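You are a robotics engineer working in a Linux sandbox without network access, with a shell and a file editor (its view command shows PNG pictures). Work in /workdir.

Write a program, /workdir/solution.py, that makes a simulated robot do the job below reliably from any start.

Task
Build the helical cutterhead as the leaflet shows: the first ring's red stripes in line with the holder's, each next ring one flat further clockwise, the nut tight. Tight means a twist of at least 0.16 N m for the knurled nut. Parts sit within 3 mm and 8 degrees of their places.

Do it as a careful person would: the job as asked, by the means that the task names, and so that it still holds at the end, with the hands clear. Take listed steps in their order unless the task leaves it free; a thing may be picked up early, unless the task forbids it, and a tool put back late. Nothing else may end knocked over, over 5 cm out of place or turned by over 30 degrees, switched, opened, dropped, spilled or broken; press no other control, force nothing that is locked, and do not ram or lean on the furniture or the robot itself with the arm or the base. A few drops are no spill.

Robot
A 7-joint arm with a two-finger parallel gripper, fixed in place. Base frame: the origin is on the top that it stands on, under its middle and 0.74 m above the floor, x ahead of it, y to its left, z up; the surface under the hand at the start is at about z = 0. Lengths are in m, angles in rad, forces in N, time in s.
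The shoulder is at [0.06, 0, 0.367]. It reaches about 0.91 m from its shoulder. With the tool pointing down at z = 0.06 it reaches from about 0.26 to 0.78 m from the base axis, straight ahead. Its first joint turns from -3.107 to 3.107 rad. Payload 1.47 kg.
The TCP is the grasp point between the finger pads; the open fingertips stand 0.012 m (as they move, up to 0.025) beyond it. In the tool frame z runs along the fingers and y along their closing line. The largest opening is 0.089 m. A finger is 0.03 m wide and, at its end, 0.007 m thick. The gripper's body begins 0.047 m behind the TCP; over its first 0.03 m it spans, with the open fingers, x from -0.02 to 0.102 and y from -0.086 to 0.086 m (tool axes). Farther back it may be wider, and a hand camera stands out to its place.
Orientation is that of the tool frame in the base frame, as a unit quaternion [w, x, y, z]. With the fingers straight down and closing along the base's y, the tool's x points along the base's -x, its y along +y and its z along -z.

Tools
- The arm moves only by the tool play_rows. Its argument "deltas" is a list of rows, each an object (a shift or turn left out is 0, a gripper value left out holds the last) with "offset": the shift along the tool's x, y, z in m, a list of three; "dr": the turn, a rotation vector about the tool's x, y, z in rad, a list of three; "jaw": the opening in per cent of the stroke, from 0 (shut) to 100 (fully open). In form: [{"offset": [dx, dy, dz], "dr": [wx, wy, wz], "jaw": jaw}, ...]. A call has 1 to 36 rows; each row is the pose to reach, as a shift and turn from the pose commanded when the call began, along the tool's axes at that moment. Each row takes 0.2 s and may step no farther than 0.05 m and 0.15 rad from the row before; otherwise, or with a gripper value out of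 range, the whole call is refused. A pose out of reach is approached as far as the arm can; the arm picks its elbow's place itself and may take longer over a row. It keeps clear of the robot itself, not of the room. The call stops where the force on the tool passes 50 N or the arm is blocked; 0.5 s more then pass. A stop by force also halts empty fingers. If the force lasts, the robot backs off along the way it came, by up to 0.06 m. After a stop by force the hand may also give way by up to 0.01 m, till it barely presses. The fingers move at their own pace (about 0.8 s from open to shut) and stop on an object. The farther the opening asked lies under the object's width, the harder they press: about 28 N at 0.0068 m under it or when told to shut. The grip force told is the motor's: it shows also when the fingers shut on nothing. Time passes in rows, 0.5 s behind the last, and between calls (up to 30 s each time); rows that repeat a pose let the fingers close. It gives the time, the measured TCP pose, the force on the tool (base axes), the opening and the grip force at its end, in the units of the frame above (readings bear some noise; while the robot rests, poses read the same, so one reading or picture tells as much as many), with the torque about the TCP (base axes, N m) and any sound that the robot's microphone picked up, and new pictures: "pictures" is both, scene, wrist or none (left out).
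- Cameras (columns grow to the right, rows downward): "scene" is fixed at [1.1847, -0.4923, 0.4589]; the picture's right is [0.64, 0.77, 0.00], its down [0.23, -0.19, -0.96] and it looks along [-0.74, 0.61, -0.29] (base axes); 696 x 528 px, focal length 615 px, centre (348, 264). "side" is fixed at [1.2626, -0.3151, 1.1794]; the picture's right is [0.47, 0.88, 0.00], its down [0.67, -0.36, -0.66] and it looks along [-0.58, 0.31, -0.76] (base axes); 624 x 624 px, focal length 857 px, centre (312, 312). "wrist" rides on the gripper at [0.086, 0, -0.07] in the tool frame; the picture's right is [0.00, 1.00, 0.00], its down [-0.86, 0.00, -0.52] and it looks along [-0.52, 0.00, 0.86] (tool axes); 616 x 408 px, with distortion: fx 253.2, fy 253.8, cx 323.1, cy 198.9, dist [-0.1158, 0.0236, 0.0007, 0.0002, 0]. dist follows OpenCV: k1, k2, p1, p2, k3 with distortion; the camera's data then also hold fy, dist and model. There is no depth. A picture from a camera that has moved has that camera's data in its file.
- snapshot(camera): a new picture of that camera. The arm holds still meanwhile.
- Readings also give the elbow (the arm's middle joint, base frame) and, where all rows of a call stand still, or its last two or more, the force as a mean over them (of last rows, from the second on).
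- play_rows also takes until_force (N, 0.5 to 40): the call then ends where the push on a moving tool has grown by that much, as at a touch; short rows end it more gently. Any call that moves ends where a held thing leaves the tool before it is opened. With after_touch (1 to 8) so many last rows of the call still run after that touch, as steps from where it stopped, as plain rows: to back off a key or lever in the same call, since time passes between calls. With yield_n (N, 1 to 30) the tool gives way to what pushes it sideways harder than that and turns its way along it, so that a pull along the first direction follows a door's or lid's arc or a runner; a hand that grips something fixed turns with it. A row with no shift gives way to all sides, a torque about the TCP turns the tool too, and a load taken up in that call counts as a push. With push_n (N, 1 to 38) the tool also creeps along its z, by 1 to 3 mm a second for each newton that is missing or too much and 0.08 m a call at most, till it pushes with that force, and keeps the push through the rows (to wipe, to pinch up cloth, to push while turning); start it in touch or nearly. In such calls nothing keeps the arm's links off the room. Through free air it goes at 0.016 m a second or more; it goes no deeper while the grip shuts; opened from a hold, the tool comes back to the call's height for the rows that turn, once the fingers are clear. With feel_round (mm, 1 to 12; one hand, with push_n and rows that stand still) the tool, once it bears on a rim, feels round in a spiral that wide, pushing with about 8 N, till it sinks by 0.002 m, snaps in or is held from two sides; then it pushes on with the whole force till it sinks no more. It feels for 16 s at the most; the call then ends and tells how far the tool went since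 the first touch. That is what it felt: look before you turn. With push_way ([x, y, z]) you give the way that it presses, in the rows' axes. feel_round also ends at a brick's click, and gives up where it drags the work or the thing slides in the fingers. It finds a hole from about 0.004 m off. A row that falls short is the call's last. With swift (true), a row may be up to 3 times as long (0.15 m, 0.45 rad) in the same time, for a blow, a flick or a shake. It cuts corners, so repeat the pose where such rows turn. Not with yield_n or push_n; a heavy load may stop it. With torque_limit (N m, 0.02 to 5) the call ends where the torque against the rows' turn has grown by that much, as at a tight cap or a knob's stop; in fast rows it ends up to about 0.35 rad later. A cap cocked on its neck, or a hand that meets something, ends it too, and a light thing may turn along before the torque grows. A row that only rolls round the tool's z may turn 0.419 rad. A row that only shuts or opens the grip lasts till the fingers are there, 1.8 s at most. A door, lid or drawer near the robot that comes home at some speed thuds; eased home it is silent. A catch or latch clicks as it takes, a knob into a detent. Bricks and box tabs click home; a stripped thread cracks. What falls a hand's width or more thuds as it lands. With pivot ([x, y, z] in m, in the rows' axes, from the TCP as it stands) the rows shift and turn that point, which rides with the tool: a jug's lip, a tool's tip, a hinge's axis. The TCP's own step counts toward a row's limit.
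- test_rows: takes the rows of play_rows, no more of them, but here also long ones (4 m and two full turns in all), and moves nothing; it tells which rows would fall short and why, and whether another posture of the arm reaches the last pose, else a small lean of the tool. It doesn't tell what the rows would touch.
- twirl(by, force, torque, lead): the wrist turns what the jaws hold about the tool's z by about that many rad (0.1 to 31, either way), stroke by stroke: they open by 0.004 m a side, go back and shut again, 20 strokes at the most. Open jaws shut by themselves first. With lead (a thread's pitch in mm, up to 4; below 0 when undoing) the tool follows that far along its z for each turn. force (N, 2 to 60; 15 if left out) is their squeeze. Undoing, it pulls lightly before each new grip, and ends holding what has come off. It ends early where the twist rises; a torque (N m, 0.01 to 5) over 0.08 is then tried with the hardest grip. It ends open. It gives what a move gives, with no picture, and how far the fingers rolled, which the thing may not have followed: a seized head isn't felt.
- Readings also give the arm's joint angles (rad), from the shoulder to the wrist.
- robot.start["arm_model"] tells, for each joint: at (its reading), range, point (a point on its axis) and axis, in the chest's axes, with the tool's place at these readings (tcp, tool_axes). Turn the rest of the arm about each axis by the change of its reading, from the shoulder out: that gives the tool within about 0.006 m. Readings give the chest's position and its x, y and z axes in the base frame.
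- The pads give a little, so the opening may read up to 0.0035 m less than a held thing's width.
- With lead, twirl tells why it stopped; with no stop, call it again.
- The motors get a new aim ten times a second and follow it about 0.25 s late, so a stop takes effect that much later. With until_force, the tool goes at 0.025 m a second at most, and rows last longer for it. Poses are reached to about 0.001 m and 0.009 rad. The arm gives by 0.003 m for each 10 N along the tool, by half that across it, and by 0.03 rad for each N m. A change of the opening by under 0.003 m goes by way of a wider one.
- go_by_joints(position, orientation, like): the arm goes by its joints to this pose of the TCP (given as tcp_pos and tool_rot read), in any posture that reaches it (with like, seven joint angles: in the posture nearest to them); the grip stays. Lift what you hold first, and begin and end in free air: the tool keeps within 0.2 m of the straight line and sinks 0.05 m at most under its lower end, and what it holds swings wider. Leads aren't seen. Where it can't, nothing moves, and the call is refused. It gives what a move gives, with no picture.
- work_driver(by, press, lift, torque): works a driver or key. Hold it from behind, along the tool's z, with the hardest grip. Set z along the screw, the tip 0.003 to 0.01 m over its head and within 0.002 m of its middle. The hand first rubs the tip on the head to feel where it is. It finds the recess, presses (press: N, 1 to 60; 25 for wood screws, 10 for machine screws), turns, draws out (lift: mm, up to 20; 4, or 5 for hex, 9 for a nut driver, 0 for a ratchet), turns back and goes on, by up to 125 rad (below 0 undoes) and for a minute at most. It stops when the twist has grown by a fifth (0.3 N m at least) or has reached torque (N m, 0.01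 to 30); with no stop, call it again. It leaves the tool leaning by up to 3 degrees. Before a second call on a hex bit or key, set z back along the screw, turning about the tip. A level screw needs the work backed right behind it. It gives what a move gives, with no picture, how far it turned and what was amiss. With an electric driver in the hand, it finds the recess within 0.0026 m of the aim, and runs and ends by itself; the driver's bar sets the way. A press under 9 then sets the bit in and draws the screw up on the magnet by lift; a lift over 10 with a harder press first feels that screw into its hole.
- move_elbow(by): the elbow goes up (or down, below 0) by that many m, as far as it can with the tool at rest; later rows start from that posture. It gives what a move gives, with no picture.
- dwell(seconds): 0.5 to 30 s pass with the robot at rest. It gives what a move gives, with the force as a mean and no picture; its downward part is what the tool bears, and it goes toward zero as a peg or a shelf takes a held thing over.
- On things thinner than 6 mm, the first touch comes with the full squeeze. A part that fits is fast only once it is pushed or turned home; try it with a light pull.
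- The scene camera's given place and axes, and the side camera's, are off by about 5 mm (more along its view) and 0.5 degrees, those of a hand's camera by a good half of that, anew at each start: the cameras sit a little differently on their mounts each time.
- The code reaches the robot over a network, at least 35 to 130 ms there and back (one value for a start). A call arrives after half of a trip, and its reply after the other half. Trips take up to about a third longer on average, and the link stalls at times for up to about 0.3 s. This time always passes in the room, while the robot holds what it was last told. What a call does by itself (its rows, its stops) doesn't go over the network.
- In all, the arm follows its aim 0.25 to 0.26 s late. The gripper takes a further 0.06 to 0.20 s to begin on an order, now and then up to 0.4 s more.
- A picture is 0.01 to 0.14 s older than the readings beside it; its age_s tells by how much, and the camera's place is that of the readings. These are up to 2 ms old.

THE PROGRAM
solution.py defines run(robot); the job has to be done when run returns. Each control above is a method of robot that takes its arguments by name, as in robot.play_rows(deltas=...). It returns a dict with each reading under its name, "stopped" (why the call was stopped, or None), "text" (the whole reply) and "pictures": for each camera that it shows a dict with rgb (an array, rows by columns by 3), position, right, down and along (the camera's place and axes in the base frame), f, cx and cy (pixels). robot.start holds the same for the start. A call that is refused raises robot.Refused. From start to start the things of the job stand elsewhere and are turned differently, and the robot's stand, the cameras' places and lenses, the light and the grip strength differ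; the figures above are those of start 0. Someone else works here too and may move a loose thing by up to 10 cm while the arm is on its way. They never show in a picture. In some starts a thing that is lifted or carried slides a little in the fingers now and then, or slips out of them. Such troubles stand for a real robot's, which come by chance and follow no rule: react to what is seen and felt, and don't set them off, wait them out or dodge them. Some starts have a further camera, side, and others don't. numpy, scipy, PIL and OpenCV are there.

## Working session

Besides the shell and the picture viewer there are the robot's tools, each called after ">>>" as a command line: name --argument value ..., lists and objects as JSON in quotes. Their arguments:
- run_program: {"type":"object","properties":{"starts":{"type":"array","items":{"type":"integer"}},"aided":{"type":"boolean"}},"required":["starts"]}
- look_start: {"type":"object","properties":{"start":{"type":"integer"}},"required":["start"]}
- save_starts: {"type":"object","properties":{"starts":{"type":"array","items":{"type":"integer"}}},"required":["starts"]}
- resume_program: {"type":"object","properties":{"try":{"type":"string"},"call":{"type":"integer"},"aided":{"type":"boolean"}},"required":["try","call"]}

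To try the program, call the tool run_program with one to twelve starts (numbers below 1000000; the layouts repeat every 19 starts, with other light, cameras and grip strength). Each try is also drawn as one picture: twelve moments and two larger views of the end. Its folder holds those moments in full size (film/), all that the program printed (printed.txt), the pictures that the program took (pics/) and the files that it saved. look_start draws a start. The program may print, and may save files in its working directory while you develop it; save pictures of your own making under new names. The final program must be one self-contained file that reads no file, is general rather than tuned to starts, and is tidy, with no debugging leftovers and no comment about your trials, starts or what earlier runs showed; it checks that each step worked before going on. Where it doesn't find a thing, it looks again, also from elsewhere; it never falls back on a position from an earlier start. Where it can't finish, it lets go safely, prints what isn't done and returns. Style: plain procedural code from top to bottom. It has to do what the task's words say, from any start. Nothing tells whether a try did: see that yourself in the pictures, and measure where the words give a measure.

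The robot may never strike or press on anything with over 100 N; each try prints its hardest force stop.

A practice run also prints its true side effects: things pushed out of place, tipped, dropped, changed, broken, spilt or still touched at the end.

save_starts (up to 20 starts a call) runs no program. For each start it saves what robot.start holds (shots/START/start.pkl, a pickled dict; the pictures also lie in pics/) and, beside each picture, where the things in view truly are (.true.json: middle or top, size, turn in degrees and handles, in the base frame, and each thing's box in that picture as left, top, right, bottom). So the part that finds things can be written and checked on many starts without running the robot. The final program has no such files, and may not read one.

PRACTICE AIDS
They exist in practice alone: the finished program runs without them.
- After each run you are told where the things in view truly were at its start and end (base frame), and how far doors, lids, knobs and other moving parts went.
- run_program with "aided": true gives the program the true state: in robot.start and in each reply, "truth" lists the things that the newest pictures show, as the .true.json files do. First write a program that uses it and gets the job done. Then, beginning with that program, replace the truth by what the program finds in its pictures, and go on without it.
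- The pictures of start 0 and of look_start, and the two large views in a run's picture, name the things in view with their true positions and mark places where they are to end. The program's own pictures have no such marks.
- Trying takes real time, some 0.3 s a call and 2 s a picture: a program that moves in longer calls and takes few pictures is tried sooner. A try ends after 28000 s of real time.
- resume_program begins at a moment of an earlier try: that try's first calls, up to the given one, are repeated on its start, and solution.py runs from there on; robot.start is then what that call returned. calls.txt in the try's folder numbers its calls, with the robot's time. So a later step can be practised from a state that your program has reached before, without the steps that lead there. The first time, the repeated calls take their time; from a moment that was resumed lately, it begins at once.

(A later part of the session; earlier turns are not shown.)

```bash
cd /workdir && ls && ls runs | tail -8 && wc -l src/* && cat src/a_head.py src/b_const.py src/c_geom.py
```

```text
__pycache__
build.sh
dev
pics
runs
shots
solution.py
src
src_bak1
src_bak2
src_bak3
src_bak4
src_bak5
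start0
view
022_start24
022_start25
022_start26
022_start27
022_start28
023_start21
024_start11
024_start2
   17 src/a_head.py
   51 src/b_const.py
  157 src/c_geom.py
  177 src/d_see.py
   93 src/e_room.py
   98 src/e_stray.py
  274 src/f_move.py
   91 src/g_start.py
  256 src/h_pick.py
  194 src/i_build.py
 1408 total
"""Builds the helical cutterhead: seven rings, collar, bearing, housing, pulley, nut.

Everything is found with the hand camera. A pose of the hand is the array
(x, y, z, heading, lean): the TCP, the direction in which the camera stands out,
and the swing of the fingers towards that side, about their closing line.
A thing's place is the middle of its foot.
"""
import itertools
import math
from collections import namedtuple
from types import SimpleNamespace

import cv2
import numpy as np
from scipy import ndimage
from scipy.optimize import least_squares
from scipy.spatial.transform import Rotation

# The robot.
SHOULDER = np.array([0.06, 0.0, 0.367])
ARM_REACH = 0.646               # from the shoulder to the wrist
ARM_FOLD = 0.16                 # any nearer, the elbow is at its stop and swings out sideways
STROKE = 0.0889
EYE = np.array([0.086, 0.0, -0.07])
BODY = [((-0.028, -0.048, -0.075), (0.028, 0.048, -0.047)),     # boxes in the tool frame: the palm,
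        ((-0.038, -0.047, -0.290), (0.038, 0.047, -0.075)),     # the body and the wrist,
        ((-0.060, -0.022, -0.135), (-0.038, 0.022, -0.075)),    # the block on the back,
        ((-0.014, -0.060, -0.180), (0.014, -0.047, -0.150)),    # the plug,
        ((0.038, -0.022, -0.135), (0.114, 0.022, -0.059))]      # the camera
TRAVEL = 0.32                   # the TCP's height on its ways, over shaft and leaflet

# The parts. A part is gripped with the fingertips this far (lift) over its foot.
RING, COLLAR, BEARING = "cutter ring", "end collar", "ball bearing"
HOUSING, PULLEY, NUT = "bearing housing", "drive pulley", "knurled nut"
PERIODS = {RING: math.pi, HOUSING: math.pi / 3, PULLEY: 2 * math.pi}    # marked parts look alike after this turn
Size = namedtuple("Size", "radius height bore lift")
SIZES = {
    RING: Size(0.0260, 0.0150, 0.0115, 0.002),
    COLLAR: Size(0.0218, 0.0100, 0.0092, 0.001),
    BEARING: Size(0.0173, 0.0100, 0.0088, 0.001),
    HOUSING: Size(0.0260, 0.0125, 0.0120, 0.001),
    PULLEY: Size(0.0250, 0.0240, 0.0083, 0.005),
    NUT: Size(0.0147, 0.0130, 0.0053, 0.001),
}
PULLEY_HUB = 0.006

# The leaflet's steps: the part, the height of its seat, and its turn against the holder.
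Step = namedtuple("Step", "kind seat turn")
STEPS = [Step(RING, 0.030 + 0.015 * k, -k * math.pi / 3) for k in range(7)] + [
    Step(COLLAR, 0.135, None), Step(BEARING, 0.145, None), Step(HOUSING, 0.145, 0.0),
    Step(PULLEY, 0.155, 0.0), Step(NUT, 0.179, None)]

# The holder, in its own frame: x along the plate, y along its stripes, towards the leaflet.
PLATE = np.array([0.064, 0.047, 0.016])
SCREWS = np.array([[x, y, 0.016] for x in (-0.052, 0.052) for y in (-0.035, 0.035)])
STRIPES = np.array([[0.0, y, 0.0167] for y in (-0.036, 0.036)])
THREAD_START, SHAFT_TOP = 0.189, 0.195
PALM_CLEAR, OVERLOOK = 0.150, 0.240     # the TCP's heights on the shaft's axis: the lowest, and for a look
NUT_TWIST = 0.25

# The leaflet, from the middle of its lower edge: half its width, the place of its upper edge, its depth.
LEAFLET_HALF, LEAFLET_TOP, LEAFLET_DEPTH = 0.21, np.array([0.0, 0.145, 0.265]), 0.2

job = SimpleNamespace()         # all that is known and changes during a run


class Setback(Exception):
    """A step didn't go as it should."""


# ---------------------------------------------------------------- geometry

def wrap(angle, period=2 * math.pi):
    return (angle + period / 2) % period - period / 2


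def unit(angle):
    return np.array([math.cos(angle), math.sin(angle), 0.0])


def up(height):
    return np.array([0.0, 0.0, height])


def spin(angle):
    c, s = math.cos(angle), math.sin(angle)
    return np.array([[c, -s, 0], [s, c, 0], [0, 0, 1]])


def turned(vector):
    return Rotation.from_rotvec(vector).as_matrix()


def yaw_of(axes):
    return math.atan2(axes[1, 0], axes[0, 0])


def apart(a, b):
    """Level distance between points."""
    return np.hypot(a[..., 0] - b[..., 0], a[..., 1] - b[..., 1])


def bearing_of(point):
    return math.atan2(point[1] - SHOULDER[1], point[0] - SHOULDER[0])


def corners(low, high):
    return np.array(list(itertools.product(*zip(low, high))))


def cylinder(radius, height):
    return np.array([radius * unit(k * math.pi / 6) + up(z) for k in range(12) for z in (0, height)])


def middle_of(thing):
    return thing.place + thing.axes[:, 2] * SIZES[thing.kind].height / 2


def half_height(kind, tilt):
    """How far a tilted part reaches under and over its middle."""
    return SIZES[kind].radius * np.abs(np.sin(tilt)) + SIZES[kind].height / 2 * np.abs(np.cos(tilt))


def tilt_of(axes):
    return math.acos(np.clip(axes[2, 2], -1, 1))


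def hand_axes(pose):
    return spin(pose[3]) @ np.diag([1.0, -1.0, -1.0]) @ turned([0.0, pose[4], 0.0])


def hand_pose(point, heading, lean=0.0):
    """The heading is kept within half a turn of the arm's bearing, as the last joint is."""
    bearing = bearing_of(point)
    return np.array([*point, bearing + wrap(heading - bearing), lean])


def raised(pose, height):
    return pose + [0.0, 0.0, height, 0.0, 0.0]


def fingertip(opening):
    """How far the fingertips stand beyond the TCP; the fingers swing on links."""
    return math.sqrt(0.055 ** 2 - (opening / 2 - 0.009) ** 2) - 0.030


def finger_boxes(opening):
    """Boxes round the tip, the pad and the links of each finger, in the tool frame."""
    half, tip = opening / 2, fingertip(opening)
    one = [((-0.015, half, tip - 0.012), (0.015, half + 0.008, tip)),
           ((-0.015, half, tip - 0.040), (0.015, half + 0.015, tip - 0.012)),
           ((-0.020, half, -0.077), (0.020, half + 0.042, tip - 0.040))]
    return [np.array(box) * [1, side, 1] for side in (-1, 1) for box in one]


# ---------------------------------------------------------------- pictures

def picture_of(reply):
    """The hand camera's picture in a reply, with the tool's pose and the part that the hand doesn't hide."""
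    shot = reply["pictures"]["wrist"]
    picture = SimpleNamespace(image=shot["rgb"].astype(np.float32), lens=shot, tcp=np.array(reply["tcp_pos"]),
                              tool=camera_axes(shot) @ job.drawn_eye_axes.T)
    picture.free = np.ones(picture.image.shape[:2], np.uint8)
    for box in finger_boxes(reply["grip_width"]) + [((-0.04, -0.09, -0.06), (0.026, 0.09, -0.047))]:
        hide(picture, picture.tcp + corners(*box) @ picture.tool.T)
    picture.free = cv2.erode(picture.free, np.ones((17, 17)), borderValue=0)
    return picture


def hide(picture, body):
    cv2.fillConvexPoly(picture.free, cv2.convexHull(project(picture, body).astype(np.int32)), 0)


def camera_axes(shot):
    return Rotation.from_matrix(np.column_stack([shot["right"], shot["down"], shot["along"]])).as_matrix()


def camera_place(picture):
    return picture.tcp + picture.tool @ job.eye


def project(picture, points):
    """Pixels of points in the base frame; far outside for those that the lens can't see."""
    local = (points - camera_place(picture)) @ (picture.tool @ job.eye_axes)
    depth = np.maximum(local[..., 2], 1e-3)
    x, y = local[..., 0] / depth, local[..., 1] / depth
    lens = picture.lens
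    k1, k2, p1, p2, k3 = lens.get("dist", np.zeros(5))
    rr = np.minimum(x * x + y * y, 4.0)
    gain = 1 + rr * (k1 + rr * (k2 + rr * k3))
    u = x * gain + 2 * p1 * x * y + p2 * (rr + 2 * x * x)
    v = y * gain + 2 * p2 * x * y + p1 * (rr + 2 * y * y)
    return np.clip(np.stack([u * lens["f"] + lens["cx"], v * lens.get("fy", lens["f"]) + lens["cy"]], -1), -1e4, 1e4)


def sample(picture, points):
    """Colours at a 2-D array of points, and which of them are in sight."""
    pixels = project(picture, points).astype(np.float32)
    colours = cv2.remap(picture.image, pixels, None, cv2.INTER_LINEAR, borderMode=cv2.BORDER_REPLICATE)
    return colours, cv2.remap(picture.free, pixels, None, cv2.INTER_NEAREST) > 0


def level_grid(centre, height, half, cell):
    """A level square of points; columns run along x and rows along y."""
    steps = np.arange(-round(half / cell), round(half / cell) + 1) * cell
    x, y = np.meshgrid(centre[0] + steps, centre[1] + steps)
    return np.dstack([x, y, np.full_like(x, height)])


def brightness(colours):
    return np.log(colours.mean(axis=-1) + 8)


def tint(colours):
    """Two colour values that shadows leave alone: towards green, and from blue towards red."""
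    red, green, blue = np.moveaxis(np.log(colours + 6), -1, 0)
    return np.stack([green - (red + blue) / 2, (red - blue) / 2], axis=-1)


def shades(colours):
    return np.dstack([brightness(colours), 3 * tint(colours)])


def redness(colours):
    return np.log(colours[..., 0] + 6) - np.log(colours[..., 1] + 6)
```

```bash
cd /workdir && cat src/f_move.py src/g_start.py
```

```text
# ---------------------------------------------------------------- room for the hand

def wrist_of(pose):
    fingers = hand_axes(pose)[:, 2]
    back = pose[:3] - 0.247 * fingers
    outward = back - SHOULDER - (back - SHOULDER) @ fingers * fingers
    return back - 0.076 * outward / np.linalg.norm(outward)


def within_reach(pose, margin=0.0):
    flange = pose[:3] - 0.17 * hand_axes(pose)[:, 2]
    return (ARM_FOLD < np.linalg.norm(wrist_of(pose) - SHOULDER) < ARM_REACH - margin
            and apart(flange, SHOULDER) > 0.165 + 4 * margin
            and abs(pose[3] - bearing_of(pose)) < (2.7 if pose[4] == 0 else 2.2 if pose[4] < 0.8 else 0.35))


def hull(opening):
    """Points all over the fingers, and all over the gripper's body and its camera, in the tool frame."""
    def fill(low, high, spacing):
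        counts = np.ceil(np.abs(np.subtract(high, low)) / spacing).astype(int) + 1
        return np.array(list(itertools.product(*map(np.linspace, low, high, counts))))
    return (np.vstack([fill(low, high, 0.011) for low, high in finger_boxes(opening)]),
            np.vstack([fill(low, high, 0.02) for low, high in BODY]))


def box_distance(points, half_x, half_y, top):
    return np.maximum(np.maximum(np.abs(points[:, 0]) - half_x, np.abs(points[:, 1]) - half_y), points[:, 2] - top)


def post_distance(points, centre, radius, top):
    return np.maximum(apart(points, centre) - radius, points[:, 2] - top)


def room_distance(points, things):
    """How near the points come to the holder, the leaflet, the space behind it, and the things."""
    distances = [box_distance((points - job.holder) @ spin(job.holder_yaw), *PLATE),
                 post_distance(points, job.holder, 0.027, job.stack),
                 post_distance(points, job.holder, 0.013, SHAFT_TOP)]
    if job.leaflet is not None:
        local = (points - job.leaflet) @ spin(job.leaflet_yaw)
        face = np.cross([1, 0, 0], LEAFLET_TOP) / np.linalg.norm(LEAFLET_TOP)
        distances += [np.maximum(local @ face, box_distance(local, LEAFLET_HALF, 1, LEAFLET_TOP[2])) - 0.005,
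                      LEAFLET_DEPTH - local[:, 1]]
    distances += [post_distance(points, thing.place, SIZES[thing.kind].radius + 0.001, SIZES[thing.kind].height + 0.002)
                  for thing in things]
    return min(distance.min() for distance in distances)


def stand_distance(points):
    """How near the points come to the robot's own foot plate, column and pole."""
    return min(box_distance(points - [0.0025, 0.0475, 0], 0.1225, 0.1675, 0.10).min(),
               post_distance(points, SHOULDER, 0.07, 0.45).min(),
               post_distance(points, np.array([-0.08, 0.16]), 0.035, 1.5).min())


def clearance(poses, shape, things):
    """The least gap that the hand and the forearm leave at these poses."""
    fingers = np.vstack([pose[:3] + shape[0] @ hand_axes(pose).T for pose in poses])
    body = np.vstack([pose[:3] + shape[1] @ hand_axes(pose).T for pose in poses])
    forearm = np.vstack([np.linspace(wrist_of(pose), SHOULDER + up(0.15), 16)[:9] for pose in poses])
    hand = np.vstack([fingers, body])
    near = [thing for thing in things if apart(thing.place, poses[0]) < 0.2]
    return min(room_distance(hand, near), stand_distance(hand), body[:, 2].min() - 0.005,
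               room_distance(forearm, []) - 0.055)


# ---------------------------------------------------------------- moving

def note(reply):
    job.reply, job.tcp = reply, np.array(reply["tcp_pos"])
    job.tool = Rotation.from_quat(np.roll(reply["tool_rot"], -1)).as_matrix()
    return reply


def rows_for(poses, opening=None):
    """Rows count from the pose last commanded, which is kept in job.aim and job.aim_axes."""
    grip = {} if opening is None else {"jaw": 100 * min(opening / STROKE, 1.0)}
    rows = [np.array([(pose[:3] - job.aim) @ job.aim_axes,
                      Rotation.from_matrix(job.aim_axes.T @ hand_axes(pose)).as_rotvec()]) for pose in poses]
    count = math.ceil(max(np.linalg.norm(rows[0], axis=1) / [0.048, 0.145]))
    bridge = [rows[0] * k / count for k in range(1, count)]
    return [{"offset": shift.tolist(), "dr": turn.tolist(), **grip} for shift, turn in bridge + rows]


def adopt():
    """Takes the measured pose for the commanded one, after a call that the robot steered itself."""
    job.aim, job.aim_axes, job.adrift = job.tcp, job.tool, True
    heading = math.atan2(job.tool[0, 1], -job.tool[1, 1])
    lean = math.atan2(job.tool[:, 2] @ unit(heading), -job.tool[2, 2])
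    job.pose = hand_pose(job.tcp, heading, 0.05 * round(lean / 0.05))


def play(poses, opening=None, **options):
    """Plays one row for each pose; false if a touch ended a descent early."""
    reply = note(job.robot.play_rows(deltas=rows_for(poses, opening), **options))
    goal, stop = poses[-1], reply["stopped"] or ""
    job.dev("track", goal)
    twist = Rotation.from_matrix(job.tool.T @ hand_axes(goal)).magnitude()
    if "on the row's line" in stop:
        goal = np.array([*goal[:2], job.tcp[2], *goal[3:]])
    elif stop or "out of reach" in reply["text"] or np.linalg.norm(job.tcp - goal[:3]) > 0.012 or twist > 0.08:
        adopt()
        raise Setback(stop or "a pose was out of reach")
    job.pose, job.aim, job.aim_axes = goal, goal[:3], hand_axes(goal)
    return not stop


def line(start, end, stride=0.04):
    count = math.ceil(max(np.linalg.norm((end - start)[:3]) / stride, np.linalg.norm((end - start)[3:]) / 0.12, 1))
    return list(np.linspace(start, end, count + 1)[1:])


def sweep(start, end):
    """Poses on a way that is nearly straight but keeps off the robot's column."""
    ends = np.array([[bearing_of(p), apart(p, SHOULDER), *p[2:]] for p in (start, end)])
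    bow = (1 - math.cos((ends[1, 0] - ends[0, 0]) / 2)) * ends[:, 1].mean()
    for count in itertools.count(1):
        poses = []
        for share in np.linspace(0, 1, count + 1):
            bearing, radius, *rest = ends[0] + share * (ends[1] - ends[0])
            radius = max(radius - 4 * share * (1 - share) * bow, min(0.3 + 0.2 * max(rest[-1], 0), radius))
            poses.append(np.array([*(SHOULDER + radius * unit(bearing))[:2], *rest]))
        if all(len(line(a, b)) == 1 for a, b in zip(poses, poses[1:])):
            return poses[1:]


def gate(pose):
    """The pose at travelling height from which the hand comes down to this one."""
    over = raised(pose, max(TRAVEL - pose[2], 0))
    outward = np.array([*unit(bearing_of(pose)), 0, 0])
    for shift in sorted(np.arange(-0.3, 0.3, 0.01), key=abs):
        moved = over + shift * outward
        unfolded = apart(pose, SHOULDER) + shift > 0.2 and np.linalg.norm(wrist_of(moved) - SHOULDER) > 0.21
        if unfolded and within_reach(moved, 0.02):
            return moved
    return over


def way_clearance(pose, shape):
    """The least gap on the way down to a pose; none if the arm can't follow that way."""
    way = [pose] + line(pose, gate(pose), 0.05)
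    return clearance(way, shape, []) if all(map(within_reach, way)) else 0.0


def follow(poses, opening=None):
    for first in range(0, len(poses), 22):
        play(poses[first:first + 22], opening)


def move(pose, opening=None):
    follow(line(job.pose, pose), opening)


def jump(pose):
    """Goes by the joints, elbow up, which also sets the commanded pose anew; by rows if the joints find no way."""
    bearing = bearing_of(pose)
    turn = np.roll(Rotation.from_matrix(hand_axes(pose)).as_quat(), 1)
    try:
        reply = note(job.robot.go_by_joints(position=pose[:3].tolist(), orientation=turn.tolist(),
                                            like=[bearing, 0.0, 0.0, 1.9, 0.0, 1.2, bearing - pose[3]]))
    except job.robot.Refused:
        move(pose)
        return
    job.pose, job.aim, job.aim_axes, job.adrift = pose, pose[:3], hand_axes(pose), False
    if reply["stopped"]:
        adopt()
        raise Setback(reply["stopped"])


def untangle():
    """Sets the posture anew, high over the bench, if the shoulder or the wrist has rolled over."""
    joints = job.reply["joint angles"]
    if abs(joints[2]) < 1.5 and abs(joints[4]) < 2.0:
        return
    job.dev("tangled %s" % joints)
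    start, bearing = gate(job.pose), bearing_of(job.pose)
    high = np.array([*(SHOULDER + 0.42 * unit(bearing))[:2], 0.42, bearing, 0.3])
    try:
        follow(line(job.pose, start) + sweep(start, high))
    except Setback:
        if job.tcp[2] < SHAFT_TOP:
            raise
    jump(high)
    job.dev("untangled %s" % job.reply["joint angles"])


def travel(pose, opening=None):
    """Up, across and down to a pose; an elbow that has wandered to the side is raised on the way."""
    untangle()
    start, end = gate(job.pose), gate(pose)
    follow(line(job.pose, start) + sweep(start, end), opening)
    if abs((job.reply["elbow"] - SHOULDER) @ unit(bearing_of(wrist_of(end)) + math.pi / 2)) > 0.06:
        job.dev("elbow %s" % job.reply["joint angles"])
        note(job.robot.move_elbow(by=0.3))
        job.dev("elbow %s %s" % (job.reply["joint angles"], job.reply["text"].split("\n")[-1]))
    if job.adrift:
        jump(end)
    if not np.allclose(end, pose):
        move(pose)


def rise(height):
    """Goes straight up, if the TCP is under this height."""
    move(raised(job.pose, max(height - job.pose[2], 0)))


def rows_in_reach(poses):
    return "fall short" not in job.robot.test_rows(deltas=rows_for(poses))["text"]


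def lower(height, force):
    """Goes straight down until the TCP is at this height or the hand feels that force."""
    return play(line(job.pose, raised(job.pose, height - job.pose[2]), 0.005), until_force=force)


def set_fingers(opening):
    play([job.pose], opening)
    return job.reply["grip_width"]


def look():
    play([job.pose], pictures="wrist")
    return picture_of(job.reply)


def pictures_from(poses):
    pictures = []
    for pose in poses:
        try:
            travel(pose, STROKE)
            pictures.append(look())
        except Setback as setback:
            print(f"A view is left out: {setback}.")
    return pictures


def lookout(point):
    """A pose at travelling height from which the camera looks down on a point."""
    bearing, distance = bearing_of(point), apart(point, SHOULDER)
    radius = np.clip(distance - 0.06, 0.27, 0.6)
    lean = np.clip(math.atan2(distance - radius - 0.086, 0.39) + 0.33, 0.0, 0.75)
    return np.array([*(SHOULDER + radius * unit(bearing))[:2], TRAVEL, bearing, lean])


def can_look_at(point):
    return (apart(point, SHOULDER) < 1.0 and abs(bearing_of(point)) < 2.3
            and clearance([lookout(point)], hull(STROKE), []) > 0)


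def look_at(point):
    travel(lookout(point), STROKE)
    picture = look()
    survey(picture)
    return picture


def viewpoint(point, side, height):
    """A pose from which the camera looks at a point obliquely, from this side and height."""
    eye = point + 0.6 * height * unit(side) + up(height)
    heading = bearing_of(eye)
    lean = 0.3 + math.atan2((point - eye) @ unit(heading), height)
    return hand_pose(eye - hand_axes([0, 0, 0, heading, lean]) @ EYE, heading, lean)


def look_round(point):
    """Pictures of a place from all sides that the hand can get to, each from as near as it can, and from above."""
    pictures, shape = [], hull(STROKE)
    for side in bearing_of(point) + np.array([0.8, 2.4, -2.4, -0.8]):
        poses = [pose for pose in (viewpoint(point, side, height) for height in (0.2, 0.26, 0.33, 0.42))
                 if within_reach(pose, 0.01) and way_clearance(pose, shape) > 0.012]
        pictures += pictures_from(poses[:1])
    return pictures + [look_at(point)]


# ---------------------------------------------------------------- getting one's bearings

def begin(robot):
    job.robot, job.stack, job.leaflet, job.things, job.held = robot, STEPS[0].seat, None, [], None
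    job.map = level_grid(SHOULDER, 0.012, 0.95, 0.01)
    job.bare, job.mapped = np.zeros((2, *job.map.shape[:2]), bool)
    note(robot.start)
    job.drawn_eye_axes = job.tool.T @ camera_axes(robot.start["pictures"]["wrist"])
    job.eye, job.eye_axes = EYE, job.drawn_eye_axes
    job.trouble = job.tcp
    adopt()


def find_holder():
    found = spot_holder(picture_of(job.robot.start))
    first = bearing_of(job.holder if found else job.tcp)
    jump(np.array([*(SHOULDER + 0.35 * unit(first))[:2], 0.4, first, 0.3]))
    if found and spot_holder(look()):
        return
    for distance, swing in itertools.product((0.42, 0.65), (0, 0.7, -0.7, 1.4, -1.4)):
        travel(raised(lookout(SHOULDER + distance * unit(first + swing)), 0.08))
        if spot_holder(look()):
            return
    raise Setback("the holder wasn't found")


def mark_pixel(picture, centre, red):
    """The middle of a screw or a stripe near this point, if it is seen whole."""
    grid = level_grid(centre, centre[2], 0.014 if red else 0.009, 0.00025)
    colours, seen = sample(picture, grid)
    values = colours[..., 0] - colours[..., 1] if red else -colours.mean(axis=-1)
    ground, peak = np.percentile(values, (50, 96))
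    labels = ndimage.label(ndimage.binary_fill_holes(values > (ground + peak) / 2))[0]
    blob = labels == labels[len(grid) // 2, len(grid) // 2]
    area = blob.sum() * 0.25 ** 2
    whole = seen[blob].all() and blob[1:-1, 1:-1].sum() == blob.sum()
    if whole and peak - ground > 25 and (130 < area < 190 if red else 50 < area < 95):
        return project(picture, grid[blob].mean(axis=0))
    return None


def calibrate(pictures):
    """Fits the camera's mount and the holder's pose to the plate's marks; tells how many marks agree."""
    marks, sights = np.vstack([SCREWS, STRIPES]), []
    for picture in pictures:
        _, place, yaw = match_plate(picture, job.holder, 0.02, 0.001, job.holder_yaw + np.arange(-4, 5) * 0.02)
        for index, mark in enumerate(marks):
            pixel = mark_pixel(picture, place + spin(yaw) @ mark, index >= len(SCREWS))
            if pixel is not None:
                sights.append((picture, mark, pixel))

    def misses(values):
        job.eye, job.eye_axes = EYE + values[:3], job.drawn_eye_axes @ turned(values[3:6])
        job.holder, job.holder_yaw = values[6:9], values[9]
        expected = [0.2 * values[:3] / 0.004, 0.2 * values[3:6] / 0.007, 0.2 * values[8:9] / 0.002]
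        return np.concatenate(expected + [project(picture, on_holder(mark)) - pixel for picture, mark, pixel in sights])

    guess = np.array([0, 0, 0, 0, 0, 0, *job.holder, job.holder_yaw])
    left = misses(least_squares(misses, guess, loss="soft_l1", f_scale=0.3, x_scale=0.001).x)
    job.dev("calibrated %d %.2f" % (len(sights), left[7:].std()))
    return (np.abs(left[7:].reshape(-1, 2)).max(axis=1) < 1).sum()


def look_round_holder(views):
    """Pictures from those of the views (heading, lean, forward, aside, height) that the hand can take."""
    poses = []
    for turn, lean, forward, aside, height in views:
        heading = bearing_of(job.holder) + turn
        poses.append(hand_pose(job.holder + spin(heading) @ [forward, aside, height], heading, lean))
    return pictures_from(pose for pose in poses if within_reach(pose, 0.01)
                         and (pose[2] - job.holder[2] > SHAFT_TOP + 0.1 or clearance([pose], hull(STROKE), []) > 0.012))


def measure_bench():
    """Finds the holder and the leaflet, and calibrates the camera on the holder: from high up, then from close by."""
    find_holder()
    high = look_round_holder([(0, 0.3, -0.03, 0.18, TRAVEL), (0, 0.3, -0.03, -0.18, TRAVEL), (0, 0.5, 0, 0, 0.4),
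                              (1.6, 0.2, 0, 0, TRAVEL), (-1.6, 0.2, 0, 0, TRAVEL)])
    calibrate(high)
    if not spot_leaflet(high):
        sides = [look_at(on_holder(np.array([0, y, 0]))) for y in (-0.18, 0.18)]
        if not spot_leaflet(high + sides):
            raise Setback("the leaflet wasn't found")
    low = look_round_holder([(-1.9, 0, 0, 0, 0.18), (-1.9, -0.6, 0.06, 0, 0.2), (0, 0, 0, 0, 0.18),
                             (1.9, -0.6, 0.06, 0, 0.2), (1.9, 0, 0, 0, 0.18)])
    if calibrate(high + low) < 12:
        raise Setback("the holder couldn't be measured")
    for picture in high:
        survey(picture)
```

```bash
cd /workdir && cat src/h_pick.py src/i_build.py
```

```text
# ---------------------------------------------------------------- picking up

HOVER = 0.045                   # over a grip, for the last look
LEANS = np.arange(-4, 6) * 0.15


def opening_for(kind):
    return 2 * SIZES[kind].radius + 0.011


def grip_pose(thing, heading, lean):
    """A leaning hand holds the part nearer to the pads' lower corner."""
    size = SIZES[thing.kind]
    along = -0.012 * np.clip(lean / 0.6, -1, 1)
    contact = middle_of(thing) + up(size.lift - size.height / 2 + (0.015 - abs(along)) * abs(math.sin(lean)))
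    offset = hand_axes([0, 0, 0, heading, lean]) @ [along, 0, fingertip(2 * size.radius)]
    return hand_pose(contact - offset, heading, lean)


def feasible(thing, poses):
    """Those of the poses at a part that are in reach and leave room all the way down, the best first."""
    others = [other for other in job.things if other is not thing]
    shape, rated = hull(opening_for(thing.kind)), []
    for pose in poses:
        if within_reach(pose) and within_reach(raised(pose, HOVER)):
            gap = clearance([pose], shape, others)
            if gap > 0.002:
                gap = min(gap, way_clearance(raised(pose, HOVER), shape))
            if gap > 0.002:
                rated.append((3 * abs(pose[4]) + 0.1 * abs(pose[3] - bearing_of(pose)) - min(gap, 0.012) / 0.012, pose))
    return [pose for _, pose in sorted(rated, key=lambda item: item[0])]


def plan_grips(thing, headings, leans):
    return feasible(thing, [grip_pose(thing, heading, lean) for heading in headings for lean in leans])


def square_grips(thing):
    """Grips from straight above with which the part can go on the shaft; a ring is taken by its cutters' flats."""
    yaw = yaw_of(thing.axes)
    headings = yaw + np.arange(0, 2 * math.pi, math.pi / 2 if thing.kind == RING else math.pi / 18)
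    if thing.kind == PULLEY:
        headings = headings[np.abs(wrap(headings - yaw + job.holder_yaw - bearing_of(job.holder))) < 2.4]
    return plan_grips(thing, headings, [0.0])


def leaning_grips(thing):
    return plan_grips(thing, bearing_of(thing.place) + np.arange(-12, 13) * math.pi / 18, LEANS)


def come_over(grips, opening):
    """Brings the hand over the first of the grips that the arm can really go down to."""
    for _ in range(8):
        if not grips:
            break
        pose = grips[0]
        travel(gate(pose), opening)
        if rows_in_reach(line(job.pose, raised(pose, HOVER)) + [pose]):
            move(raised(pose, HOVER))
            return pose
        grips = [other for other in grips if other[4] != pose[4] or abs(other[3] - pose[3]) > 0.8]
    return None


def in_hand(picture, thing):
    return SimpleNamespace(kind=thing.kind, place=(thing.place - picture.tcp) @ picture.tool,
                           axes=picture.tool.T @ thing.axes)


def held_at(tcp, tool):
    return SimpleNamespace(kind=job.held.kind, place=tcp + tool @ job.held.place, axes=tool @ job.held.axes)


def pick(thing, grips):
    """Takes hold of a part with one of the grips; false if the arm reaches none of them."""
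    size, job.trouble = SIZES[thing.kind], thing.place
    pose = come_over(grips, opening_for(thing.kind))
    if pose is None:
        return False
    seen = locate(look(), thing.kind, thing.place)
    job.dev("pre", seen)
    job.things = [other for other in job.things if other is not thing]
    if seen is None or apart(seen.place, thing.place) > 0.006:
        raise Setback(f"the {thing.kind} isn't where it was seen")
    turn = wrap(yaw_of(seen.axes) - yaw_of(thing.axes), math.pi / 2) if thing.kind == RING else 0.0
    pose = grip_pose(seen, pose[3] + turn, pose[4])
    move(raised(pose, 0.035))
    if not lower(pose[2], 8) and job.pose[2] > pose[2] + 0.002:
        raise Setback(f"a finger met something beside the {thing.kind}")
    width = set_fingers(0.0)
    picture = look()
    seen = fit(picture, seen, [0.004, 0.004, 0, 0, 0, 0.15 if thing.kind in PERIODS else 0])
    job.dev("grip", seen)
    if not -0.005 < width - 2 * size.radius < 0.004:
        raise Setback(f"the fingers didn't close on the {thing.kind}")
    job.held = in_hand(picture, seen)
    move(raised(job.pose, HOVER))
    return True


def close_on(part, height):
    """Goes down to this height, or to a touch, and grips a part whose pose is known."""
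    lower(height, 8)
    set_fingers(0.0)
    job.held = in_hand(job, part)
    if not holding():
        raise Setback(f"the fingers didn't close on the {part.kind}")


def free_spots(near, lean):
    """Places with bare bench all round that the hand reaches well, with this lean and from above; the nearest first."""
    radius = apart(job.map, SHOULDER)
    room = np.minimum(ndimage.distance_transform_edt(job.bare) * 0.01, 0.08)
    good = (room > 0.045) & (radius > 0.28 + 0.2 * max(lean, 0)) & (radius < 0.62) & (apart(job.map, job.holder) > 0.14)
    spots = job.map[good] * [1, 1, 0] + up(job.holder[2])
    return spots[np.argsort(apart(spots, near) - 15 * room[good])]


def setting_pose(spot, heading, lean):
    """The hand's pose at which the held part, or a fingertip, touches the bench at this spot."""
    axes = hand_axes([0, 0, 0, heading, lean])
    part = held_at(np.zeros(3), axes)
    middle = middle_of(part)
    tips = (corners(*finger_boxes(2 * SIZES[part.kind].radius)[0]) @ axes[2]).min()
    return hand_pose(spot - [*middle[:2], min(middle[2] - half_height(part.kind, tilt_of(part.axes)), tips)], heading, lean)


def put_down(lean):
    """Sets the held part down on a free spot, with this lean of the hand."""
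    spots = free_spots(job.tcp, lean)
    while len(spots):
        spot, spots = spots[0], spots[apart(spots, spots[0]) > 0.05]
        if any(apart(other.place, spot) < 0.085 for other in job.things):
            continue
        headings = bearing_of(spot) + np.arange(-6, 7) * 0.3
        pose = come_over(feasible(job.held, [setting_pose(spot, heading, lean) for heading in headings]), None)
        if pose is None:
            continue
        lower(pose[2] - 0.004, 4)
        if job.pose[2] < pose[2] + 0.008:
            let_go()
            job.trouble = spot
            move(raised(pose, HOVER))
            return spot
        move(raised(pose, HOVER))
    raise Setback(f"there is no free place for the {job.held.kind}")


def holding():
    return job.held is not None and job.reply["grip_width"] > 2 * SIZES[job.held.kind].radius - 0.006


def let_go():
    set_fingers(opening_for(job.held.kind))
    job.held = None


# ---------------------------------------------------------------- setting up a part that has fallen badly

def find_stray(kind, places):
    """Looks round the places in turn until it is sure of a part of this kind; else gives the best match."""
    strays = []
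    while places and not any(stray.score > 0.67 for stray in strays):
        place, places = places[0], [other for other in places if apart(other, places[0]) > 0.04]
        if can_look_at(place):
            strays += filter(None, [spot_stray(look_round(place), kind, place)])
            job.dev("looked %s %s" % (place * 1000, [round(stray.score, 2) for stray in strays]))
    return max(strays, key=lambda stray: stray.score, default=None)


def righting(stray, grip):
    """The lean that brings a part, held with this grip, nearest to upright, and the tilt that is then left."""
    top = stray.axes[:, 2]
    tilt = math.pi if top[2] < -0.9 else math.atan2(top @ unit(grip[3]), top[2])
    lean = np.clip(grip[4] + tilt, -0.6, 0.97)
    return lean, abs(grip[4] + tilt - lean)


def righting_grips(stray):
    """Grips across a part whose closing line is level; first those after which it can fall upright."""
    headings = yaw_of(stray.axes) + np.arange(0, 2 * math.pi, math.pi / 12 if abs(stray.axes[2, 2]) > 0.98 else math.pi)
    for height in (0.003, 0.006, 0.009):
        grips = feasible(stray, [raised(grip_pose(stray, heading, lean), height) for heading in headings for lean in LEANS])
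        if grips:
            return sorted(grips, key=lambda grip: max(round(righting(stray, grip)[1], 1), 0.6))
    return []


def stand_up(stray, top):
    """Stands a part on a free spot, with the face up that now points towards top. To turn over, it goes on edge first."""
    for _ in range(6):
        if stray is None:
            return
        job.dev("stray", stray)
        kind, middle = stray.kind, middle_of(stray)
        stray = posed(kind, middle, stray.axes[:, 2] * np.sign(stray.axes[:, 2] @ top), stray.score)
        job.things = [thing for thing in job.things if apart(thing.place, middle) > 0.02]
        grip = come_over(righting_grips(stray), opening_for(kind))
        if grip is None:
            raise Setback(f"the fallen {kind} can't be reached")
        close_on(stray, grip[2])
        move(raised(job.pose, HOVER))
        travel(lookout(job.tcp))
        held, spot = job.held, put_down(righting(stray, grip)[0])
        top = job.tool @ held.axes[:, 2]
        look_at(spot)
        if any(thing.score > 0.8 and apart(thing.place, spot) < 0.06 for thing in known(kind)):
            return
        stray = find_stray(kind, suspects()[:3])
        if stray is not None and abs(stray.axes[2, 2]) > 0.9:
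            top = up(-1)


# ---------------------------------------------------------------- fetching

def search(kind):
    """Looks over the bench, outwards from the holder, until a part of this kind is known; false if none is."""
    places = [on_holder(np.array([x, y, 0.0])) for y in (0.0, -0.24, 0.2) for x in (0.0, 0.26, -0.26, 0.52, -0.52)]
    for place in sorted(filter(can_look_at, places), key=lambda place: apart(place, job.holder)):
        if not known(kind):
            look_at(place)
    return bool(known(kind))


def known(kind):
    return [thing for thing in job.things if thing.kind == kind]


def choose(kind):
    """The part of this kind to take next: one that has room for the fingers, and near the shaft before that grows thick."""
    things = sorted(known(kind), key=lambda thing: apart(thing.place, job.holder))
    if not things:
        raise Setback(f"no {kind} was found")
    return next((thing for thing in things if square_grips(thing)), things[0])


def fetch(kind):
    """Ends with a part of this kind held from straight above; one that can't be taken so is first stood up or moved."""
    job.misses += 1
    if job.misses % 3 == 0 or not search(kind):
        stand_up(find_stray(kind, suspects()[:12]), up(1))
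    place = choose(kind).place
    for _ in range(4):
        look_at(place)
        thing = min(known(kind), key=lambda thing: apart(thing.place, place), default=None)
        if thing is None or apart(thing.place, place) > 0.12:
            raise Setback(f"the {kind} isn't where it was seen")
        job.dev("hover", thing)
        if pick(thing, square_grips(thing)):
            return
        if not pick(thing, leaning_grips(thing)):
            raise Setback(f"the {kind} can't be reached")
        place = put_down(job.pose[4])
    raise Setback(f"the {kind} can't be taken from above")


# ---------------------------------------------------------------- building

def over_shaft(step, height):
    """The hand's pose that holds the part on the shaft's axis, turned as the step asks, its foot at this height."""
    heading = bearing_of(job.holder)
    if step.turn is not None:
        ahead = yaw_of(hand_axes(np.zeros(5)) @ job.held.axes)
        heading += wrap(job.holder_yaw + step.turn - ahead - heading, PERIODS[step.kind])
    offset = hand_axes([0, 0, 0, heading, 0]) @ job.held.place
    return hand_pose(job.holder + up(height) - offset, heading)


def foot_height():
    return held_at(job.tcp, job.tool).place[2] - job.holder[2]


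def check_hold():
    """Measures anew how the part sits in the fingers; it may have slid towards their tips."""
    picture = look()
    if not holding():
        raise Setback(f"the {job.held.kind} has slipped out of the fingers")
    turn = 0.1 if job.held.kind in PERIODS else 0
    seen = fit(picture, held_at(picture.tcp, picture.tool), [0, 0.001, 0.009, 0, 0, turn], picture.tool)
    job.dev("held", seen)
    job.held = in_hand(picture, seen)


def push_down(deepest):
    """Lowers the held part; at each touch it presses lightly and gives way to the side force of the chamfer."""
    play([job.pose] * 2)
    weight, stalls = np.array(job.reply["mean force"]), 0
    while stalls < 3 and not lower(deepest, 6):
        before = job.tcp[2]
        follow(line(job.pose, raised(job.pose, max(deepest - job.pose[2], -0.004)), 0.001))
        play([job.pose] * 2)
        push = job.reply["mean force"] - weight
        job.dev("press %.4f push %s" % (job.tcp[2] - deepest, push))
        if job.pose[2] < deepest + 0.0005 and np.hypot(*push[:2]) < 2.5:
            return
        move(np.array([*(job.pose[:2] + np.clip(0.0003 * push[:2], -0.001, 0.001)), job.tcp[2], *job.pose[3:]]))
        stalls += job.tcp[2] > before - 0.002


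def slide_on(step):
    """Carries the held part over the shaft and lowers it: to its seat or the thread, or as far as the palm allows."""
    goal = THREAD_START if step.kind == NUT else step.seat
    travel(over_shaft(step, SHAFT_TOP + 0.02))
    for _ in range(3):
        rise(over_shaft(step, SHAFT_TOP + 0.02)[2])
        check_hold()
        move(over_shaft(step, SHAFT_TOP + 0.016))
        deepest = max(over_shaft(step, goal - 0.002)[2], job.holder[2] + PALM_CLEAR)
        push_down(deepest)
        job.dev("down %.4f %.4f" % (foot_height() - goal, job.tcp[2] - deepest))
        if job.tcp[2] < deepest + 0.005:
            return
    if foot_height() > SHAFT_TOP - 0.012:
        raise Setback(f"the {step.kind} doesn't go on the shaft")


def try_thread():
    """The nut must bear on the thread. Upside down, which doesn't show, it slides past it; then it is turned over."""
    if play(line(job.pose, raised(job.pose, -0.005), 0.001), until_force=3):
        rise(OVERLOOK)
        stand_up(posed(NUT, put_down(0.0) + up(SIZES[NUT].height / 2), up(1), 1.0), up(-1))
        raise Setback("the nut didn't take the thread")
    job.dev("thread %.4f" % (foot_height() - THREAD_START))


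def tighten():
    """Runs the nut down until the twist rises, and tries it once more. The fingertips keep off the pulley."""
    tight = 0
    for _ in range(8):
        reply = note(job.robot.twirl(by=12, force=15, torque=NUT_TWIST, lead=1.5))
        adopt()
        job.dev("twirl %s %s" % (reply["fingers rolled"], reply["stopped"]))
        tight = tight + 1 if "twist" in (reply["stopped"] or "") else 0
        if tight == 2:
            return
        height = STEPS[-1].seat + 0.006 + fingertip(2 * SIZES[NUT].radius)
        move(np.array([*(job.holder + up(height)), *job.pose[3:]]))
    raise Setback("the nut doesn't get tight")


def on_shaft(step):
    """Looks from over the shaft for the step's part: on its seat, higher up, or None."""
    size, axes = SIZES[step.kind], spin(job.holder_yaw + (step.turn or 0.0))
    heading = bearing_of(job.holder) + wrap(yaw_of(axes) - bearing_of(job.holder), math.pi)
    rise(OVERLOOK)
    move(hand_pose(job.holder + up(OVERLOOK), heading if step.kind in (RING, PULLEY) else job.pose[3]))
    picture = look()
    ahead, aside, _ = (outline(step.kind)[:, :2] @ axes[:, :2].T @ picture.tool).T
    shown = (np.hypot(ahead, aside) > size.bore + 0.002) & ((ahead > 0) | (np.abs(aside) > 0.013))
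    guesses = [SimpleNamespace(kind=step.kind, place=job.holder + up(height), axes=axes)
               for height in np.arange(step.seat, SHAFT_TOP, 0.005)]
    spans = [0, 0, 0.004, 0, 0, 0 if step.turn is None else 0.2]
    part = max((fit(picture, guess, spans, shown=shown) for guess in guesses), key=lambda part: part.score)
    job.dev("seat", part)
    kind, yaw = recognise(picture, part.place + up(size.height))
    striped = kind == RING and abs(wrap(yaw - yaw_of(part.axes), math.pi)) < 0.25
    return part if part.score > 0.57 and (striped or step.kind != RING) else None


def seated(step, part):
    return (part is not None and abs(part.place[2] - job.holder[2] - step.seat) < 0.003
            and (step.turn is None or abs(wrap(yaw_of(part.axes) - job.holder_yaw - step.turn)) < math.radians(7)))


def take_on_shaft(part):
    """Takes hold of a part that has stayed on the shaft."""
    size = SIZES[part.kind]
    pose = grip_pose(part, job.pose[3], 0.0)
    pose[2] = max(pose[2] + 0.002, job.holder[2] + PALM_CLEAR)
    if pose[2] - fingertip(2 * size.radius) > part.place[2] + size.height - 0.004:
        raise Setback(f"the {part.kind} hangs too low on the shaft to be gripped")
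    set_fingers(opening_for(part.kind))
    close_on(part, pose[2])


def at_shaft():
    return apart(job.tcp, job.holder) < 0.02


def free_hand():
    """Gets the hand empty and off the work. A part that is on the shaft stays there; another is set down."""
    if holding() and not (at_shaft() and foot_height() < THREAD_START + 0.001):
        put_down(job.pose[4])
        return
    job.held = None
    set_fingers(max(job.reply["grip_width"] + 0.008, opening_for(RING) if at_shaft() else 0.04))
    rise(OVERLOOK if at_shaft() else 0.08)


def recover(step):
    """Frees the hand after a setback and looks where it was; gives the step's part if that is on the shaft."""
    if job.held is not None and not holding():
        job.trouble, job.misses = job.tcp, 0
    free_hand()
    part = on_shaft(step) if at_shaft() else None
    if part is None:
        look_at(job.tcp)
    return part


def mount(step):
    """Fits the step's part; after a setback it goes on from what it then sees."""
    job.misses = 0
    for attempt in range(16):
        try:
            part = recover(step) if attempt else None
            if part is None:
                fetch(step.kind)
                slide_on(step)
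                if step.kind == NUT:
                    try_thread()
            elif step.kind == NUT:
                take_on_shaft(part)
            elif seated(step, part):
                return
            else:
                take_on_shaft(part)
                rise(OVERLOOK)
                slide_on(step)
            if step.kind == NUT:
                tighten()
            let_go()
            if seated(step, on_shaft(step)):
                return
            raise Setback(f"the {step.kind} isn't seen on its seat")
        except Setback as setback:
            print(f"Setback: {setback}.")
            job.dev("setback")
    raise Setback(f"the {step.kind} couldn't be fitted")


def run(robot):
    begin(robot)
    done = 0
    try:
        measure_bench()
        job.dev("bench")
        for step in STEPS:
            mount(step)
            job.stack, done = step.seat + SIZES[step.kind].height, done + 1
        print("The cutterhead is built.")
    except (Setback, robot.Refused) as setback:
        print(f"Stopped: {setback}. Not done: {', '.join(step.kind for step in STEPS[done:])}.")
    try:
        free_hand()
        move(gate(job.pose))
    except (Setback, robot.Refused) as setback:
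        print(f"The hand isn't clear of the work: {setback}.")
```

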